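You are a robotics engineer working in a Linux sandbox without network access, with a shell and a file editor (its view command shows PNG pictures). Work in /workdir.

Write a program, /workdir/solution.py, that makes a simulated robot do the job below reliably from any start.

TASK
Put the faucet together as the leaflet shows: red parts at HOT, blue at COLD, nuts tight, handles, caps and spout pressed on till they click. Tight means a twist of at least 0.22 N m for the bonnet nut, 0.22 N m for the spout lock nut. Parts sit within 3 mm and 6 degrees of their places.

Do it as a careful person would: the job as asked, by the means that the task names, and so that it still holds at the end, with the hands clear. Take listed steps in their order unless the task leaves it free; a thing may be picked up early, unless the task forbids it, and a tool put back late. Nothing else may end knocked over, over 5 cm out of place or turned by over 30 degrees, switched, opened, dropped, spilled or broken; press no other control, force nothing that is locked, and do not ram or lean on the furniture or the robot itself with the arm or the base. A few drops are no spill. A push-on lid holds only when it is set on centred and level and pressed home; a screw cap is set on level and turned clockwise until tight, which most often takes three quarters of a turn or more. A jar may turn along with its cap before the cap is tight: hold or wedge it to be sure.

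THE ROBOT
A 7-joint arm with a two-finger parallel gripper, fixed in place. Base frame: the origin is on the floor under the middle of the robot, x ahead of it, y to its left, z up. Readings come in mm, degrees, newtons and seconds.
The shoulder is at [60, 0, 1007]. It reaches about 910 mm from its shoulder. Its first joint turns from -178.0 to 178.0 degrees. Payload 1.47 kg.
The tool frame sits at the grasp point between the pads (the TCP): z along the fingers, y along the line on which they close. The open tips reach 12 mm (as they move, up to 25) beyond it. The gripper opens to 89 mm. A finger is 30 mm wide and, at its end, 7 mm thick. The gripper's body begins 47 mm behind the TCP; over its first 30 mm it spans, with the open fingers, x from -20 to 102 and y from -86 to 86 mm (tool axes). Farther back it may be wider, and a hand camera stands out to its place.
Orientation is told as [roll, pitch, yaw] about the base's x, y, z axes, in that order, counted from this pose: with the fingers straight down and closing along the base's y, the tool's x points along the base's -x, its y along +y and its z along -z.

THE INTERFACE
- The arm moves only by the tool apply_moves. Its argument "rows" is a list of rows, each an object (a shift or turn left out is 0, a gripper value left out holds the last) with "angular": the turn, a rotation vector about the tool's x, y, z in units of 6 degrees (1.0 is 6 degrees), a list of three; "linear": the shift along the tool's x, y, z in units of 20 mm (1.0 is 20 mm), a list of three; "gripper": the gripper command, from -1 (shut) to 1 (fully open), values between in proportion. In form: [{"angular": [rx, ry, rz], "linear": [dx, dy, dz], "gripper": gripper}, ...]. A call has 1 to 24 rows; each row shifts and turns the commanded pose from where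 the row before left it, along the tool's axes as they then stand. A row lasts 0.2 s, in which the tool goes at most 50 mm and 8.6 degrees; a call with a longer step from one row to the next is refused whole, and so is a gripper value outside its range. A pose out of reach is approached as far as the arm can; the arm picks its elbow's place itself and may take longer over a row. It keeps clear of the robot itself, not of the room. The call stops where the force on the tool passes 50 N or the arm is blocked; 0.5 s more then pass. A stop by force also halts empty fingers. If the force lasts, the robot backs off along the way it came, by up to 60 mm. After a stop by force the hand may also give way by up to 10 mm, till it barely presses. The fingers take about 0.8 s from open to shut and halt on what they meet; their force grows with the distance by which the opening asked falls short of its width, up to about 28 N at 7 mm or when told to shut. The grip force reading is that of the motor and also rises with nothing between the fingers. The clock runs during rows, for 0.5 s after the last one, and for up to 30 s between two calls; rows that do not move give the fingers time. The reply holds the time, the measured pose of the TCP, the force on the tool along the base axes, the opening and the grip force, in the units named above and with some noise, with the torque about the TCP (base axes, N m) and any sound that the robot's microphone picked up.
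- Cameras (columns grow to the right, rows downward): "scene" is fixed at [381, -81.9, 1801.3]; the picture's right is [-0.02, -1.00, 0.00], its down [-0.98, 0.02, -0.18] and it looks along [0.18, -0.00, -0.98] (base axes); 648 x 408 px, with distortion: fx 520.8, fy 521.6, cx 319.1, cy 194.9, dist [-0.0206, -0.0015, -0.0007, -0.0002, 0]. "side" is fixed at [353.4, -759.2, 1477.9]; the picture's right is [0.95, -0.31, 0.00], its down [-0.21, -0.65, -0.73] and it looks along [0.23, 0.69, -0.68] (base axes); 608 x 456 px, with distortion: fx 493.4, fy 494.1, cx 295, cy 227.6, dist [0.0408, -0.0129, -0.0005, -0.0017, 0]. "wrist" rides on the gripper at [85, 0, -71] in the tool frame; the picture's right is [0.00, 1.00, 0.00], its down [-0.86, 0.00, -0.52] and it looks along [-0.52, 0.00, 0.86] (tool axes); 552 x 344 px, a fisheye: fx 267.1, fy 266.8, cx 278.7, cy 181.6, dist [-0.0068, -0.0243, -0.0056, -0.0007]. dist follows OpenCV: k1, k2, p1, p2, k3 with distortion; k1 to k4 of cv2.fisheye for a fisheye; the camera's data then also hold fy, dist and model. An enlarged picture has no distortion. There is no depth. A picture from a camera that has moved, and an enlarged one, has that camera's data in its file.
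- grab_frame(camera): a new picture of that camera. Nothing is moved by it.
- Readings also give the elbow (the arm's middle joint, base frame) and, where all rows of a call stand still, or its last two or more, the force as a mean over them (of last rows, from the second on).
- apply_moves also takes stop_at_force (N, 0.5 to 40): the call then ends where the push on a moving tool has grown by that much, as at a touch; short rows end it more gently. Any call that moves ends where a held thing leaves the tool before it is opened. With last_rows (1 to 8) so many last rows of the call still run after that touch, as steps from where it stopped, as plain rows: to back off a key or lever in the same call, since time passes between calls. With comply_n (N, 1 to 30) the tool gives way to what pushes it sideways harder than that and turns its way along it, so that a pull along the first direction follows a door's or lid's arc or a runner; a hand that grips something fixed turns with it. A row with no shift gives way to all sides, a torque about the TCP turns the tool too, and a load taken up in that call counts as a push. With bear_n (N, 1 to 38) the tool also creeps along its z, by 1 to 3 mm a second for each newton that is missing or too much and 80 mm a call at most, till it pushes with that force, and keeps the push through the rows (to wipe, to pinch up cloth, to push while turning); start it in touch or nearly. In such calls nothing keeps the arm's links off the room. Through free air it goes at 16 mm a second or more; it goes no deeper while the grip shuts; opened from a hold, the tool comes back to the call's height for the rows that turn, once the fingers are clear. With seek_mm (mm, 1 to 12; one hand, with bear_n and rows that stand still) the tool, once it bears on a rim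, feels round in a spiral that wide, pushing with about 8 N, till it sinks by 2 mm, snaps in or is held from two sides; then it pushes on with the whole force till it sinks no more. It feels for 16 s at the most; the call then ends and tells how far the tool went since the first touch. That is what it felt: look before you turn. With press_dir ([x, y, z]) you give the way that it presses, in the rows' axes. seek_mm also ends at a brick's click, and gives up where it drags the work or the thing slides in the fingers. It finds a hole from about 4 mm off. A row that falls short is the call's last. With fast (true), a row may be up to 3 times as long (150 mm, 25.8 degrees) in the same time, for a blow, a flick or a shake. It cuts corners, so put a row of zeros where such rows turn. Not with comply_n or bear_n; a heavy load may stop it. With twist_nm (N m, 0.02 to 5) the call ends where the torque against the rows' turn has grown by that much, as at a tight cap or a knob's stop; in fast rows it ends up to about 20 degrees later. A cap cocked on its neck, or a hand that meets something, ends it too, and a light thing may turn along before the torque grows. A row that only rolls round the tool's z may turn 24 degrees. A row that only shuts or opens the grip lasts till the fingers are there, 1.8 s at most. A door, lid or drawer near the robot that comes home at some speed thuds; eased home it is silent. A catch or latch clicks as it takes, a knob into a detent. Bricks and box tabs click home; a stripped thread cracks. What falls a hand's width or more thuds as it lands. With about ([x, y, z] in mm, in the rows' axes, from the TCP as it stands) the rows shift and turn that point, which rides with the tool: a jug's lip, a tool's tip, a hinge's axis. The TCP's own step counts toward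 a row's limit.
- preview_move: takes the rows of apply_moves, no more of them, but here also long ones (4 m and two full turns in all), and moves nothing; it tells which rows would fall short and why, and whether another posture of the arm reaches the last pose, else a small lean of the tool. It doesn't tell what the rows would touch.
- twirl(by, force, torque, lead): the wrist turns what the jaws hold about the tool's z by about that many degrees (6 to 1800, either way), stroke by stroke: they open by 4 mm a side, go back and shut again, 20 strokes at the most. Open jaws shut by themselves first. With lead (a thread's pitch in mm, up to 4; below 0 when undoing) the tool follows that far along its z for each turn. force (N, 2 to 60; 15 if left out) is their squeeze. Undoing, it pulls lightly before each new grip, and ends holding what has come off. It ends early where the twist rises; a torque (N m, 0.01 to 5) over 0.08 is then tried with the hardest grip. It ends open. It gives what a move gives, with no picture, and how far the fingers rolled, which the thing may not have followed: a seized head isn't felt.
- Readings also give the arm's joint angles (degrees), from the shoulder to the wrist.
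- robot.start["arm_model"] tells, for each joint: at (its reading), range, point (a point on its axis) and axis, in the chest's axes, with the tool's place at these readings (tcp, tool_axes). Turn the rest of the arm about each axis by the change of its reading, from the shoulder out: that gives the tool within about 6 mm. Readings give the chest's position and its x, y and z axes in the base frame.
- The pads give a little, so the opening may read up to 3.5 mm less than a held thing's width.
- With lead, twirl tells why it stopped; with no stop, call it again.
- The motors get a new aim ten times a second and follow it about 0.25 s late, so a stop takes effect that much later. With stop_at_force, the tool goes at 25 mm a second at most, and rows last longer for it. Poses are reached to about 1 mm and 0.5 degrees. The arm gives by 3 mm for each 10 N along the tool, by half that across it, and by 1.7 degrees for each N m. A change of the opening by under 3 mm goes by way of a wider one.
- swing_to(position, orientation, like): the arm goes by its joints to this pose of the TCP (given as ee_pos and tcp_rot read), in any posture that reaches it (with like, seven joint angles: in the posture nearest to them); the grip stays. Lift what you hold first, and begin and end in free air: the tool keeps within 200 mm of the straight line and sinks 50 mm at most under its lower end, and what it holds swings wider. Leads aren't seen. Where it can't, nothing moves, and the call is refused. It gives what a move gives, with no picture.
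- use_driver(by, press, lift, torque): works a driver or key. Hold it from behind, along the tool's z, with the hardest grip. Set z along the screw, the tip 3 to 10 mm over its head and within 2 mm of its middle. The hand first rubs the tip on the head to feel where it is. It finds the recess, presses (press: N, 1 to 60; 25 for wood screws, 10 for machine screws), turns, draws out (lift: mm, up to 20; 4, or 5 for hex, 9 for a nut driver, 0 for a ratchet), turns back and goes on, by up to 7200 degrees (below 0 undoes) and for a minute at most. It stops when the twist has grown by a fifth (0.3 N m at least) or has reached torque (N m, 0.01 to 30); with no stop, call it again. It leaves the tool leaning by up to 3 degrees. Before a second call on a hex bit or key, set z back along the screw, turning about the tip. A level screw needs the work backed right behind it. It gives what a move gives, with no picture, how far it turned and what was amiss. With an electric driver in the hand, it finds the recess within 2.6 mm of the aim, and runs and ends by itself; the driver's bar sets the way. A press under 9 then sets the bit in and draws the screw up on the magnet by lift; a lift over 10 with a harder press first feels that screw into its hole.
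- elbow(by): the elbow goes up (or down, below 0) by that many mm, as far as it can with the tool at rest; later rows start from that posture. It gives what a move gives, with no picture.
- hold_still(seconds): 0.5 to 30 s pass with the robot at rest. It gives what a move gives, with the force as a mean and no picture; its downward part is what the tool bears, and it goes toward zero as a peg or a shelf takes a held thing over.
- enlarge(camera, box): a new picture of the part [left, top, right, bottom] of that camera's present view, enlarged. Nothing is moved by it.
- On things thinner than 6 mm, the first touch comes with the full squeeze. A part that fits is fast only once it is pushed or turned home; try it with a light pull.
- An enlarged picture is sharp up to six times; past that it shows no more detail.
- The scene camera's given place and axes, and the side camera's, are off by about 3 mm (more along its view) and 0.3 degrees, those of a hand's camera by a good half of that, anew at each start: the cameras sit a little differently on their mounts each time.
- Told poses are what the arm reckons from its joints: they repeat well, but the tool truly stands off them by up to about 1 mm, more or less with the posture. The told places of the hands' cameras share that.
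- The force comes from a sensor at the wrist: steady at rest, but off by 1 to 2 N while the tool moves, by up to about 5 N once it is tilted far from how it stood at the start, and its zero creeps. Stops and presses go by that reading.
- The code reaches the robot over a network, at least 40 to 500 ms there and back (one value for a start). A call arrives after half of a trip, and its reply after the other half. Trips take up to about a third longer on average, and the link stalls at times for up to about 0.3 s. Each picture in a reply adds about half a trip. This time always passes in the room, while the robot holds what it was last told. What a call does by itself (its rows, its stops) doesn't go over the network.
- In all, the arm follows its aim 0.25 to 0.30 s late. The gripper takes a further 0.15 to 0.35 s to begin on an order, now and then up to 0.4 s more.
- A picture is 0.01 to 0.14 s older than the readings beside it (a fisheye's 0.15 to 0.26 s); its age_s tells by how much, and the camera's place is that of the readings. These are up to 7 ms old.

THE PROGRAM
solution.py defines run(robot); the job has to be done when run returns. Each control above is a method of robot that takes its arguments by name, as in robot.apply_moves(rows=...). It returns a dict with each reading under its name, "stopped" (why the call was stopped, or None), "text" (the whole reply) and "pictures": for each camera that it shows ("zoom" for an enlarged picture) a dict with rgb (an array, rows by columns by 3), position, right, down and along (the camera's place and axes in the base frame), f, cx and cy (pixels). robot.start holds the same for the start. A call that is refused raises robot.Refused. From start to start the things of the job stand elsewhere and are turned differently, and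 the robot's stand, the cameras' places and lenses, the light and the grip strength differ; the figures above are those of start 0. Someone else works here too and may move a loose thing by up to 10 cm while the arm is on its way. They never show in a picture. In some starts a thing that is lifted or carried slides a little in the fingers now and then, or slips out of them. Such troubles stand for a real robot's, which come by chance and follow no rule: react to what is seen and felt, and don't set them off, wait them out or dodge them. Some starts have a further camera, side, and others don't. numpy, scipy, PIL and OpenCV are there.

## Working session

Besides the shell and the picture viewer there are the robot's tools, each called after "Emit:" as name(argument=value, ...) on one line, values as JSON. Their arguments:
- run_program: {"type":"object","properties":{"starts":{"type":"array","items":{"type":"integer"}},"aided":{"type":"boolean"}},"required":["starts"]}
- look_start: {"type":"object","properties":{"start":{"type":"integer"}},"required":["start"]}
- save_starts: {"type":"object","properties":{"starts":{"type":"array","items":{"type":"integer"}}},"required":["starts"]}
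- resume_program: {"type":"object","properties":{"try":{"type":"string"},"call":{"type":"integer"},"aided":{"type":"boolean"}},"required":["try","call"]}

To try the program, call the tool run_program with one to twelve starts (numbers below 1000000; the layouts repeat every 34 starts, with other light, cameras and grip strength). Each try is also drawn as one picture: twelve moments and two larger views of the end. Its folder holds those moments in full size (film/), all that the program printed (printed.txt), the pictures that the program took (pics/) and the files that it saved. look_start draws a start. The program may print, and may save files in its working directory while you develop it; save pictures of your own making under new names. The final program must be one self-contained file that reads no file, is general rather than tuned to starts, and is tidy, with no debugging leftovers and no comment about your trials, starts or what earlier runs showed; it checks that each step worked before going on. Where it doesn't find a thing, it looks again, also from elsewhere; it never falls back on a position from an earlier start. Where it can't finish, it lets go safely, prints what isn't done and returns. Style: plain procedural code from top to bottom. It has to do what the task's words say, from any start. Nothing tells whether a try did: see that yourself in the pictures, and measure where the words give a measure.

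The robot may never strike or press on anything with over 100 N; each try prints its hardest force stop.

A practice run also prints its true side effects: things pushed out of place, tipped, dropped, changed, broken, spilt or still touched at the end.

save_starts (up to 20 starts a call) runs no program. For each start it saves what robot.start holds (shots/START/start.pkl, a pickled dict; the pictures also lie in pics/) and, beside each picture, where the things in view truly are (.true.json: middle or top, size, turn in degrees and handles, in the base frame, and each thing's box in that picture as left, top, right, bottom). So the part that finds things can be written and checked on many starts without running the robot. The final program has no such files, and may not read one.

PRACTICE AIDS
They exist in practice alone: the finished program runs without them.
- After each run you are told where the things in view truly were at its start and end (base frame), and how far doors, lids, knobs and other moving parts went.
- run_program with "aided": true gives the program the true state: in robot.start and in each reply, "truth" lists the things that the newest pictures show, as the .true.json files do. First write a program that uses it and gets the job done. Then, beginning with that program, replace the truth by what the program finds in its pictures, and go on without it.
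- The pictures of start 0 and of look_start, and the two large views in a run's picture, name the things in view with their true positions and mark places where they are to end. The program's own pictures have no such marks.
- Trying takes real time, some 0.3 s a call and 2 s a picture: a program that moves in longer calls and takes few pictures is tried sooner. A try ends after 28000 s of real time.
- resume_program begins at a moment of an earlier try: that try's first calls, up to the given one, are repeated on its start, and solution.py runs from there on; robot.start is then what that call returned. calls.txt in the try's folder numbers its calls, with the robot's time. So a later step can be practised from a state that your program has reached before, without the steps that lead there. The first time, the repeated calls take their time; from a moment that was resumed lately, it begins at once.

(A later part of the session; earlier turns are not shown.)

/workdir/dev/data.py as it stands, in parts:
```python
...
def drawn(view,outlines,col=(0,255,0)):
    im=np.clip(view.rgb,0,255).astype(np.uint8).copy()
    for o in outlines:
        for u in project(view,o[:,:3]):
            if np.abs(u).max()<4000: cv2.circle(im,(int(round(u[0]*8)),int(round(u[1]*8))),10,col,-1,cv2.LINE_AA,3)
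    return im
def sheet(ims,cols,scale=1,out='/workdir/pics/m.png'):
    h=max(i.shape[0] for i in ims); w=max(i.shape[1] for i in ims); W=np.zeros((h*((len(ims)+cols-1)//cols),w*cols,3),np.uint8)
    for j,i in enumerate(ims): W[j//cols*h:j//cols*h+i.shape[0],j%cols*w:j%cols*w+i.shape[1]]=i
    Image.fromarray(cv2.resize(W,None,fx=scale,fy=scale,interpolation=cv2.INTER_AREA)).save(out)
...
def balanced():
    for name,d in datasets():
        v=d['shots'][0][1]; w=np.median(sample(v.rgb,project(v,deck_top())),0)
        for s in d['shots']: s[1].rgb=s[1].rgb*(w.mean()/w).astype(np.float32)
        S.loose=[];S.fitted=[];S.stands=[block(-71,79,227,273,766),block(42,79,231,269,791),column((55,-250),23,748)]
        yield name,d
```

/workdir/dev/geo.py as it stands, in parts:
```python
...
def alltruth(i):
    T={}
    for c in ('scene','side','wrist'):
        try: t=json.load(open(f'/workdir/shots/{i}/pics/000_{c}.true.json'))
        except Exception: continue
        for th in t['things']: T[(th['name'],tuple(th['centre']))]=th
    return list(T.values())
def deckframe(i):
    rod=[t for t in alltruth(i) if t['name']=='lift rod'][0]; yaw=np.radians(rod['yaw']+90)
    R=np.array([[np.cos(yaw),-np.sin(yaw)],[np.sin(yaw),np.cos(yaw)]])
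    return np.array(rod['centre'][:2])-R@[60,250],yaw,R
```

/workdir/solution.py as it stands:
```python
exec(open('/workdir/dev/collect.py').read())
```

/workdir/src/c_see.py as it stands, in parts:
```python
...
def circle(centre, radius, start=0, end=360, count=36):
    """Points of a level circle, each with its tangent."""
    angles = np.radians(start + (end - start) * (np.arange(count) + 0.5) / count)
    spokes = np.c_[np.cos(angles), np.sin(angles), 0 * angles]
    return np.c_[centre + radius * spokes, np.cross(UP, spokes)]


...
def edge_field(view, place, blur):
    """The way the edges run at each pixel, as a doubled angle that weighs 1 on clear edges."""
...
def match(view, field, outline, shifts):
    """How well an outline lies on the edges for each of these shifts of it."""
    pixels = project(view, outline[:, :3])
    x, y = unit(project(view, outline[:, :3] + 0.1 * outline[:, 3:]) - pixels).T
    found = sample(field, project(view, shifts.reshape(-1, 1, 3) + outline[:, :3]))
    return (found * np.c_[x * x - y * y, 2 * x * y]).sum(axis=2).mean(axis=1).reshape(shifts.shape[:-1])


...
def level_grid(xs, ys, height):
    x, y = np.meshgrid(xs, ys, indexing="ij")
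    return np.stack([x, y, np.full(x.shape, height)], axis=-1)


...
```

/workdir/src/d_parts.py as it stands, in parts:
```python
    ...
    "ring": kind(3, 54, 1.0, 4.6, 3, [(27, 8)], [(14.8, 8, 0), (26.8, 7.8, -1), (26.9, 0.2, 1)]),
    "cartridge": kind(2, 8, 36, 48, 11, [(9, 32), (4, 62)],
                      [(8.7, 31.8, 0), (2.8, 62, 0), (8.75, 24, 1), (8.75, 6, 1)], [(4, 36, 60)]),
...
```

```bash
cd /workdir && for r in 009 010 011 013 014 015; do echo "== $r"; cat runs/${r}_start13/solution.py | head -50 | cut -c1-220; done
```

```text
== 009
exec(open('/workdir/dev/exp_core.py').read())
def run(robot):
    resumed(robot)
    mv(robot,[S.cp[0],S.cp[1],930]); swing(robot,W(-150,0,950),tool(90),-90)
    pick(robot,pos(robot,'bonnet nut',1),36,6,90)
    above(robot,0,-101.6,860,90); down(robot,805)
    z=S.cp[2]; c=S.cp.copy()
    for k in range(14):
        if k: grip(robot,-1)
        rows=[{'angular':[0,0,3],'linear':[0,0,1.5/20/20]}]*10
        r=note(robot.apply_moves(rows=rows,twist_nm=0.1)); short(r,'stroke'); 
        if r['stopped']: break
        r=note(robot.apply_moves(rows=[{'gripper':opening(46)}]+[{'angular':[0,0,-3.75]}]*8))
    report(robot,['bonnet nut'])
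    for k in range(30):
        r=note(robot.apply_moves(rows=[{'angular':[0,0,.5]},{},{}])); print(azim(),r['ft_torque'],r['mean force'],r['opening'],[l for l in r['text'].split('\n') if 'sound' in l or 'crack' in l or 'heard' in l])
    report(robot,['bonnet nut'])
== 010
exec(open('/workdir/dev/exp_core.py').read())
def run(robot):
    resumed(robot)
    letgo(robot,36); swing(robot,W(-150,0,950),tool(90),-90)
    pick(robot,pos(robot,'spout lock nut'),36,2,180-30)
    above(robot,0,0,858,90); down(robot,805); report(robot,['spout lock nut'])
    for k in range(3):
        r=note(robot.twirl(by=900,force=15,torque=0.35,lead=1.5)); short(r,'twirl'); report(robot,['spout lock nut'])
        if r['stopped']: break
    sync(); mv(robot,[S.cp[0],S.cp[1],930]); swing(robot,W(-150,0,950),tool(90),-90)
    for n,k,y,az,top in (('tall trim bell',0,101.6,90,860),('tall trim bell',1,-101.6,90,860),('low spout collar',0,0,90,858)):
        pick(robot,pos(robot,n,k),45,15 if y else 8,az); above(robot,0,y,top,90); down(robot,800); letgo(robot,45)
    report(robot,['tall trim bell','low spout collar'])
    swing(robot,W(-150,0,950),tool(90),-90)
    t=T(robot,'cross handle',0); a=(t['yaw']-45)%90+90-90*((t['yaw']-45)%90>45)
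    print(a)
    pick(robot,pos(robot,'cross handle',0),56,8,a); above(robot,0,101.6,860,90); down(robot,835,4)
    for f in (5,8,8,8): press(robot,8,f)
    report(robot,['cross handle']); letgo(robot,56); zoom(robot,'side',W(0,50,850),80)
== 011
exec(open('/workdir/dev/exp_core.py').read())
def run(robot):
    resumed(robot)
    S.truth=robot.grab_frame(camera='side')['truth']
    swing(robot,W(-150,0,950),tool(90),-90)
    for k,y,off,w in ((0,101.6,0,56),(1,-101.6,45,50)):
        t=T(robot,'cross handle',k); a=(t['yaw']-45)%90+90-90*((t['yaw']-45)%90>45)
        pick(robot,pos(robot,'cross handle',k),w,8,a+off); short(S.r,'up'); above(robot,0,y,860,90+off); short(S.r,'above')
        zoom(robot,'wrist',S.p+[0,0,-15],110)
        down(robot,835,4)
        for f in (5,10,15,20,25):
            press(robot,10,f)
        report(robot,['cross handle']); letgo(robot,56); zoom(robot,'side',W(0,y,850),50)
== 013
exec(open('/workdir/dev/exp_core.py').read())
def run(robot):
    resumed(robot)
    swing(robot,W(-100,100,950),tool(90),-90)
    for nm,y in (('blue index cap',-101.6),):
        S.truth=robot.grab_frame(camera='side')['truth']+robot.grab_frame(camera='scene')['truth']
        pick(robot,pos(robot,nm),17.6,7,90); above(robot,0,y,873,90)
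        if S.r['opening']<10: return
        down(robot,860,3)
        for f in (5,10,15): press(robot,6,f)
        report(robot,[nm]); letgo(robot,18); zoom(robot,'side',W(0,y,860),40)
    mv(robot,W(60,250,960),tool(180-60)); 
    mv(robot,W(60,250,890),settle=3); zoom(robot,'wrist',W(60,250,840),90)
    zoom(robot,'side',W(60,250,810),60)
    pick(robot,[60,250],15,108,120,safe=980)
    zoom(robot,'side',S.p-[0,0,60],70); zoom(robot,'wrist',S.p-[0,0,60],110)
    report(robot,['lift rod'])
== 014
exec(open('/workdir/dev/exp_core.py').read())
def run(robot):
    resumed(robot); S.below=129.5
    mv(robot,[S.cp[0],S.cp[1],1030])
    above(robot,38,0,800,120,safe=1030); mv(robot,S.cp,settle=3)
    zoom(robot,'wrist',W(38,0,800),40); zoom(robot,'side',W(38,0,810),25); report(robot,['lift rod'])
    down(robot,735,3); report(robot,['lift rod'])
    letgo(robot,15,safe=1000); report(robot,['lift rod']); zoom(robot,'side',W(0,0,830),60)
    R=tool(0,30); print(R.round(2))
    mv(robot,W(30,-250,1000),R,g=opening(40)); short(S.r); 
    mv(robot,W(30,-250,930),R,settle=3); zoom(robot,'wrist',W(30,-250,830),120); zoom(robot,'side',W(30,-250,830),90)
    mv(robot,W(30,-250,868),R,mm=10,stop_at_force=5); short(S.r); short(grip(robot,-1))
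    short(mv(robot,S.cp+[0,0,70],mm=10,settle=3)); zoom(robot,'wrist',S.p-[0,0,60],120); zoom(robot,'side',S.p-[0,0,50],90);report(robot,['faucet spout'])
== 015
exec(open('/workdir/dev/exp_core.py').read())
def run(robot):
    resumed(robot); S.below=868.4-748-(-2)
    mv(robot,[S.cp[0],S.cp[1],1000])
    above(robot,-25.5,0,862,0,safe=1000) if 0 else None
    R=S.cR
    mv(robot,W(-25.5,0,1000)); mv(robot,W(-25.5,0,862+S.below),settle=1); servo(robot,W(-25.5,0,862+S.below)); mv(robot,S.cp,settle=3)
    zoom(robot,'wrist',W(0,0,860),40); zoom(robot,'side',W(0,0,860),25); report(robot,['faucet spout'])
    down(robot,820,4); report(robot,['faucet spout'])
    for f in (5,10,15,20): press(robot,8,f); report(robot,['faucet spout'])
    zoom(robot,'side',W(0,0,860),50)
```

```bash
cd /workdir && cut -c1-330 runs/011_start13/printed.txt | head -40; grep -n "" runs/011_start13/calls.txt | tail -75 | cut -c1-200 | head -30; cut -c1-400 runs/010_start13/printed.txt | grep -i twirl
```

```text
grip | 647.1 [482.7, 388.3, 826.3] [2.8, -0.2, -45.1] [-1.2, -0.1, 7.4] [-3.06, -2.36, 8.4] [-0.05, 0.06, -0.01] 60.5 19.9 [34.5, 27.6, 9.1, 105.1, -6.1, 44.9, -88.3] | ['stops so far: 1, the hardest at 81 N']
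lift | 649.3 [482.1, 386.9, 860.4] [2.4, -0.2, -45.0] [-1.0, -0.9, -0.4] [-1.17, -0.9, -0.66] [0.11, -0.13, 0.0] 44.0 21.7 [33.9, 24.6, 9.8, 103.5, -5.5, 49.9, -88.8] | ['heard: pop', 'stops so far: 1, the hardest at 81 N']
up | 650.5 [482.1, 387.0, 929.8] [2.3, -0.2, -45.0] [-0.6, -0.6, -2.2] [0.1, -0.1, 0.0] 44.0 21.4 [33.2, 19.9, 10.9, 98.3, -4.4, 59.8, -89.5] | ['stops so far: 1, the hardest at 81 N']
 above [ -0.6 100.6 949. ]
above | 656.5 [481.9, 385.5, 949.0] [-0.3, 0.1, -45.1] [-0.9, -0.7, -2.2] [0.1, -0.14, 0.0] 44.0 21.0 [33.1, 20.8, 11.1, 93.2, -4.2, 66.7, -89.7] | ['stops so far: 1, the hardest at 81 N']
down | 659.2 [481.9, 385.6, 921.0] [-0.3, 0.1, -45.1] [-0.8, -0.9, -2.2] [0.15, -0.14, 0.0] 44.0 21.2 [33.0, 22.2, 11.1, 95.9, -4.6, 62.6, -89.5] | ['stops so far: 1, the hardest at 81 N']
   bottom at 834.7 [ -0.5 100.6 921. ]
press 5 | 661.8 [481.6, 385.7, 911.3] [-0.3, 0.1, -45.1] [-1.0, -1.0, -2.3] [0.15, -0.15, 0.0] 44.0 20.8 [33.0, 22.7, 11.1, 96.9, -4.8, 61.2, -89.3] | ['stops so far: 1, the hardest at 81 N']
   bottom at 825.0
press 10 | 664.4 [481.6, 385.5, 901.4] [-0.3, 0.1, -45.1] [-1.4, -0.6, -2.0] [0.1, -0.22, 0.0] 44.0 21.5 [33.0, 23.3, 11.1, 97.7, -5.0, 59.8, -89.2] | ['stops so far: 1, the hardest at 81 N']
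   bottom at 815.1
press 15 | 667.0 [481.6, 385.5, 891.2] [-0.3, 0.1, -45.1] [-0.8, -0.9, -2.1] [0.14, -0.14, 0.0] 44.0 21.0 [33.0, 23.9, 11.1, 98.5, -5.2, 58.4, -89.1] | ['stops so far: 1, the hardest at 81 N']
   bottom at 804.9
press 20 | 669.6 [481.8, 385.9, 881.0] [0.0, 0.0, -45.1] [1.3, 1.3, -2.0] [0.21, -0.3, 0.01] 43.5 21.3 [33.0, 24.5, 11.0, 99.4, -5.5, 56.5, -88.9] | ['stops so far: 1, the hardest at 81 N']
   bottom at 794.7
press 25 | 672.2 [482.2, 386.3, 871.4] [0.0, 0.0, -45.1] [1.7, 1.3, -1.5] [0.23, -0.26, 0.01] 43.5 20.6 [33.0, 25.2, 11.0, 100.1, -5.7, 55.2, -88.8] | ['stops so far: 1, the hardest at 81 N']
   bottom at 785.1
   T cross handle [  4.8 100.1 895. ] [875.0, 915.0] -44.0 15
   T cross handle [-133.1 -160.8  753. ] [740.0, 766.0] -53.0 0
grip | 686.5 [571.4, 107.7, 772.2] [-0.3, 0.2, -8.1] [-1.2, -1.0, -0.3] [-1.08, -0.9, -0.23] [0.1, -0.11, 0.0] 45.2 21.8 [9.1, 26.8, 2.9, 116.0, -2.5, 37.6, -158.2] | ['stops so far: 1, the hardest at 81 N']
lift | 688.1 [571.5, 107.8, 811.7] [-0.5, 0.1, -8.1] [-0.9, -0.6, -1.3] [-1.06, -0.87, -1.37] [0.1, -0.14, 0.01] 43.2 22.2 [8.8, 22.2, 3.5, 115.3, -2.6, 42.8, -158.0] | ['stops so far: 1, the hardest at 81 N']
up | 689.6 [571.9, 107.4, 931.1] [-0.5, 0.1, -8.1] [-0.9, -0.9, -1.0] [0.13, -0.15, -0.01] 43.2 21.9 [7.7, 12.2, 4.7, 107.8, -1.7, 60.3, -158.8] | ['stops so far: 1, the hardest at 81 N']
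 above [  -0.1 -101.5  895.1]
above | 693.2 [625.1, 243.0, 895.1] [-0.1, 0.1, -0.4] [-1.2, -0.9, -1.6] [0.15, -0.19, 0.0] 43.2 22.1 [17.9, 32.0, 7.0, 85.1, -4.2, 63.3, -153.8] | ['stops so far: 1, the hardest at 81 N']
down | 695.6 [626.8, 243.3, 878.8] [-0.1, -0.1, -0.4] [5.1, -0.1, -2.4] [0.08, -0.04, 0.02] 43.2 21.7 [17.8, 33.1, 7.1, 86.1, -4.6, 61.0, -153.6] | ['heard: snap', 'stops so far: 1, the hardest at 81 N', 'stopped in row 8: the force on the tool changed by as much as was aske']
   bottom at 846.6 [   1.3 -102.5  878.8]
press 5 | 697.5 [626.9, 243.3, 878.7] [-0.1, -0.1, -0.2] [5.3, 0.5, -2.2] [0.06, -0.03, 0.0] 43.2 20.9 [17.7, 33.1, 7.2, 86.1, -4.7, 61.0, -153.8] | ['stops so far: 1, the hardest at 81 N', 'stopped in row 7: the force on the tool changed by as much as was aske']
   bottom at 846.5
press 10 | 700.0 [626.9, 243.3, 878.7] [-0.1, -0.2, -0.2] [4.9, 0.5, -2.1] [0.14, -0.11, 0.0] 43.2 21.1 [17.6, 33.1, 7.4, 86.2, -4.8, 60.9, -153.7] | ['stops so far: 1, the hardest at 81 N', 'stopped in row 10: the force on the tool changed by as much as was ask']
   bottom at 846.5
press 15 | 702.6 [626.9, 243.3, 878.7] [-0.1, -0.2, -0.2] [-2.3, -2.5, 12.9] [0.13, -0.01, 0.02] 43.2 21.8 [17.5, 33.2, 7.5, 86.0, -4.9, 60.9, -153.6] | ['stops so far: 1, the hardest at 81 N']
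   bottom at 846.5
press 20 | 705.2 [626.7, 243.6, 874.9] [-0.3, -0.7, -0.2] [-7.8, -4.6, 20.7] [-0.02, -0.16, 0.0] 43.2 22.4 [17.7, 33.2, 7.4, 86.8, -5.3, 59.8, -153.3] | ['stops so far: 1, the hardest at 81 N']
   bottom at 842.7
press 25 | 707.8 [626.9, 243.5, 865.1] [0.0, -0.8, -0.2] [-8.6, -5.0, 22.2] [0.16, -0.22, -0.02] 42.8 21.6 [17.5, 33.8, 7.5, 87.7, -5.3, 58.2, -153.3] | ['stops so far: 1, the hardest at 81 N']
   bottom at 832.9
   T cross handle [ -0.8 196.3 753. ] [740.0, 766.0] 180.0 0
   T cross handle [   1.3 -102.8  859. ] [846.0, 872.0] -45.0 0
261:261 612.0 s apply_moves
262:262 614.0 s apply_moves
263:263 615.0 s apply_moves
264:264 616.0 s apply_moves
265:265 617.0 s apply_moves
266:266 618.0 s apply_moves
267:267 620.2 s apply_moves
268:268 621.9 s apply_moves
269:269 623.8 s apply_moves
270:270 625.7 s apply_moves
271:271 627.6 s apply_moves
272:272 627.7 s grab_frame
273:273 628.9 s apply_moves
274:274 629.9 s apply_moves
275:275 630.0 s enlarge
276:276 631.1 s hold_still
277:277 631.2 s grab_frame
278:278 631.4 s grab_frame
279:279 631.5 s grab_frame
280:280 633.6 s swing_to
281:281 635.2 s apply_moves
282:282 637.6 s apply_moves
283:283 639.5 s apply_moves
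284:284 641.2 s apply_moves
285:285 642.2 s apply_moves
286:286 643.2 s apply_moves
287:287 644.2 s apply_moves
288:288 645.2 s apply_moves
289:289 647.1 s apply_moves
290:290 649.3 s apply_moves
twirl | 415.1 [555.3, 314.9, 837.6] [0.3, -0.3, 135.1] [-0.3, -0.3, 0.3] [-0.27, -0.53, 0.22] [0.05, -0.04, -0.01] 54.0 0.0 [41.7, 31.0, -11.1, 97.1, 7.5, 53.0, 72.6] | ['fingers rolled: 900.0', 'strokes: 6']
twirl | 479.5 [555.1, 315.3, 834.0] [0.3, -0.1, 134.9] [-0.5, -0.3, 0.5] [-0.49, -0.26, 0.38] [0.05, -0.08, 0.0] 54.0 0.1 [36.5, 30.9, -4.7, 97.3, 3.0, 52.3, 75.7] | ['fingers rolled: 900.0', 'strokes: 7']
twirl | 517.6 [556.2, 315.1, 832.9] [0.6, -0.7, 168.3] [-0.5, -0.4, 0.3] [-0.25, -0.41, 0.37] [0.06, -0.08, 0.0] 54.0 0.1 [31.0, 31.5, 1.7, 96.3, -1.0, 53.2, 44.8] | ['fingers rolled: 368.0', 'strokes: 5', 'stopped: the twist at the wrist rose to the torque asked for']
```

```bash
cd /workdir && cat > dev/t_rod.py <<'E'
exec(open('/workdir/dev/data.py').read())
ims=[]
for name,d in balanced():
    sv=[s[1] for s in d['shots'] if s[0]=='survey']
    if len(ims)<6: ims+= [drawn(sv[0],[]),drawn(sv[4],[])]
print([i.shape for i in ims])
sheet(ims,3)
E
python3 dev/t_rod.py
```

```text
[(552, 552, 3), (552, 552, 3), (552, 552, 3), (552, 552, 3), (552, 552, 3), (552, 552, 3)]
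```

View /workdir/pics/m.png

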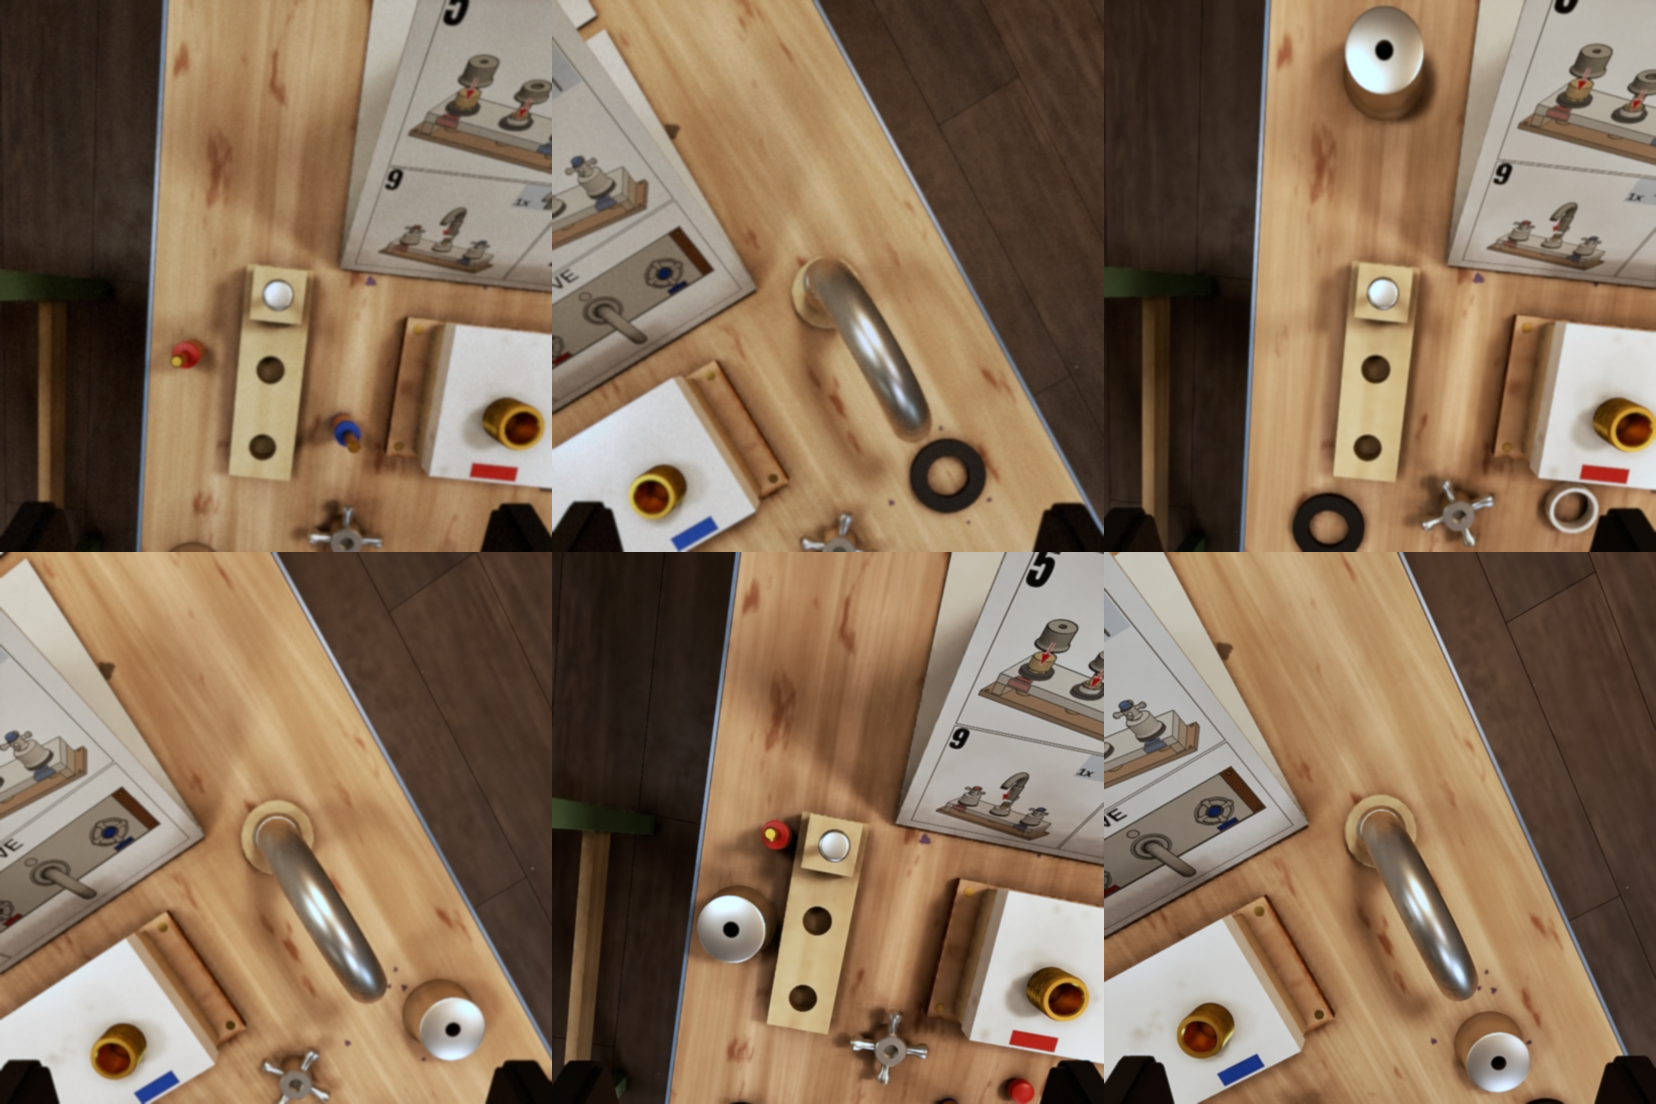

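```bash
cd /workdir && cat > dev/t_rod.py <<'E'
exec(open('/workdir/dev/data.py').read())
for name,d in balanced():
    sv=[s[1] for s in d['shots'] if s[0]=='survey']; v=sv[0]
    out=[]
    for x in (5,-48):
        f=edge_field(v,np.array([x,250,762.]),1.2); sh=level_grid(*[np.arange(-12,12,.5)]*2,0)
        sc=match(v,f,circle([x,250,762],9.5),sh); s=sh.reshape(-1,3)[sc.argmax()]
        val,share=fit(lambda a:[(v,circle([a[0],a[1],762],a[2]))],[x+s[0],250+s[1],9.5],(2,1),np.array([5,5,3])); out+=[val,round(share,2)]
    val,share=fit(lambda a:[(v,circle([a[0],a[1],866],a[2]))],[60,250,7],(2,1),np.array([5,5,3]))
    print(name,*out,val,share)
for i in range(20):
    o,yaw,R=geo.deckframe(i)
    print(i,[((R.T@(np.array(t['centre'][:2])-o)).round().tolist(),t['centre'][2]) for t in geo.alltruth(i) if 'cartridge' in t['name']])
E
python3 dev/t_rod.py
```

```text
017_start1 [ 10.47 250.17   9.14] 1.0 [-44.44 250.25   9.09] 1.0 [ 59.97 250.25   6.74] 0.9166666666666666
017_start8 [ 11.32 250.48   9.25] 1.0 [-43.54 250.59   9.21] 1.0 [ 60.25 250.89   6.78] 0.9166666666666666
018_start0 [  8.76 250.11   9.51] 1.0 [-46.15 250.09   9.45] 1.0 [ 59.41 250.06   6.73] 0.8888888888888888
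018_start13 [  9.12 250.22   9.35] 1.0 [-45.64 250.22   9.34] 1.0 [ 59.31 250.28   6.66] 0.8611111111111112
018_start14 [ 10.74 249.91   9.33] 1.0 [-44.06 249.95   9.29] 1.0 [ 59.88 250.24   6.63] 0.9166666666666666
018_start18 [  9.83 250.22   9.46] 1.0 [-45.04 250.27   9.4 ] 1.0 [ 59.41 250.25   6.52] 0.9166666666666666
018_start3 [ 10.2  249.98   9.1 ] 1.0 [-44.63 250.13   9.01] 1.0 [ 59.65 250.35   6.66] 0.9444444444444444
018_start5 [ 11.27 249.49   9.51] 1.0 [-43.51 249.51   9.46] 1.0 [ 60.24 249.72   6.68] 1.0
018_start6 [  9.42 249.85   9.31] 1.0 [-45.46 249.88   9.28] 1.0 [ 59.78 249.51   6.52] 0.9166666666666666
018_start7 [  9.87 250.03   9.45] 1.0 [-44.96 250.05   9.41] 1.0 [ 60.11 250.1    6.68] 0.7777777777777778
0 [([60.0, 286.0], 771.0), ([-118.0, 123.0], 771.0)]
1 [([15.0, 307.0], 771.0), ([-28.0, 193.0], 771.0)]
2 [([-170.0, 143.0], 771.0), ([77.0, 314.0], 771.0)]
3 [([-231.0, 61.0], 771.0), ([167.0, 246.0], 771.0)]
4 [([1.0, 186.0], 771.0), ([-14.0, 307.0], 771.0)]
5 [([47.0, 195.0], 771.0), ([-210.0, 195.0], 771.0)]
6 [([-149.0, 203.0], 771.0), ([-166.0, 30.0], 771.0)]
7 [([-181.0, 80.0], 771.0), ([-198.0, 218.0], 771.0)]
8 [([-200.0, 273.0], 771.0), ([-214.0, 205.0], 771.0)]
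9 [([10.0, 304.0], 771.0), ([-74.0, 56.0], 771.0)]
10 [([-221.0, 240.0], 771.0), ([57.0, 302.0], 771.0)]
11 [([-117.0, 147.0], 771.0), ([-74.0, 308.0], 771.0)]
12 [([-18.0, 287.0], 771.0), ([-125.0, 151.0], 771.0)]
13 [([-137.0, 88.0], 771.0), ([-122.0, 203.0], 771.0)]
14 [([-116.0, 129.0], 771.0), ([-139.0, 297.0], 771.0)]
15 [([142.0, 304.0], 771.0), ([-55.0, 34.0], 771.0)]
16 [([-2.0, 306.0], 771.0), ([-15.0, 189.0], 771.0)]
17 [([-140.0, 102.0], 771.0), ([-81.0, 235.0], 771.0)]
18 [([-223.0, 79.0], 771.0), ([1.0, 190.0], 771.0)]
19 [([-139.0, -52.0], 771.0), ([-133.0, 234.0], 771.0)]
```

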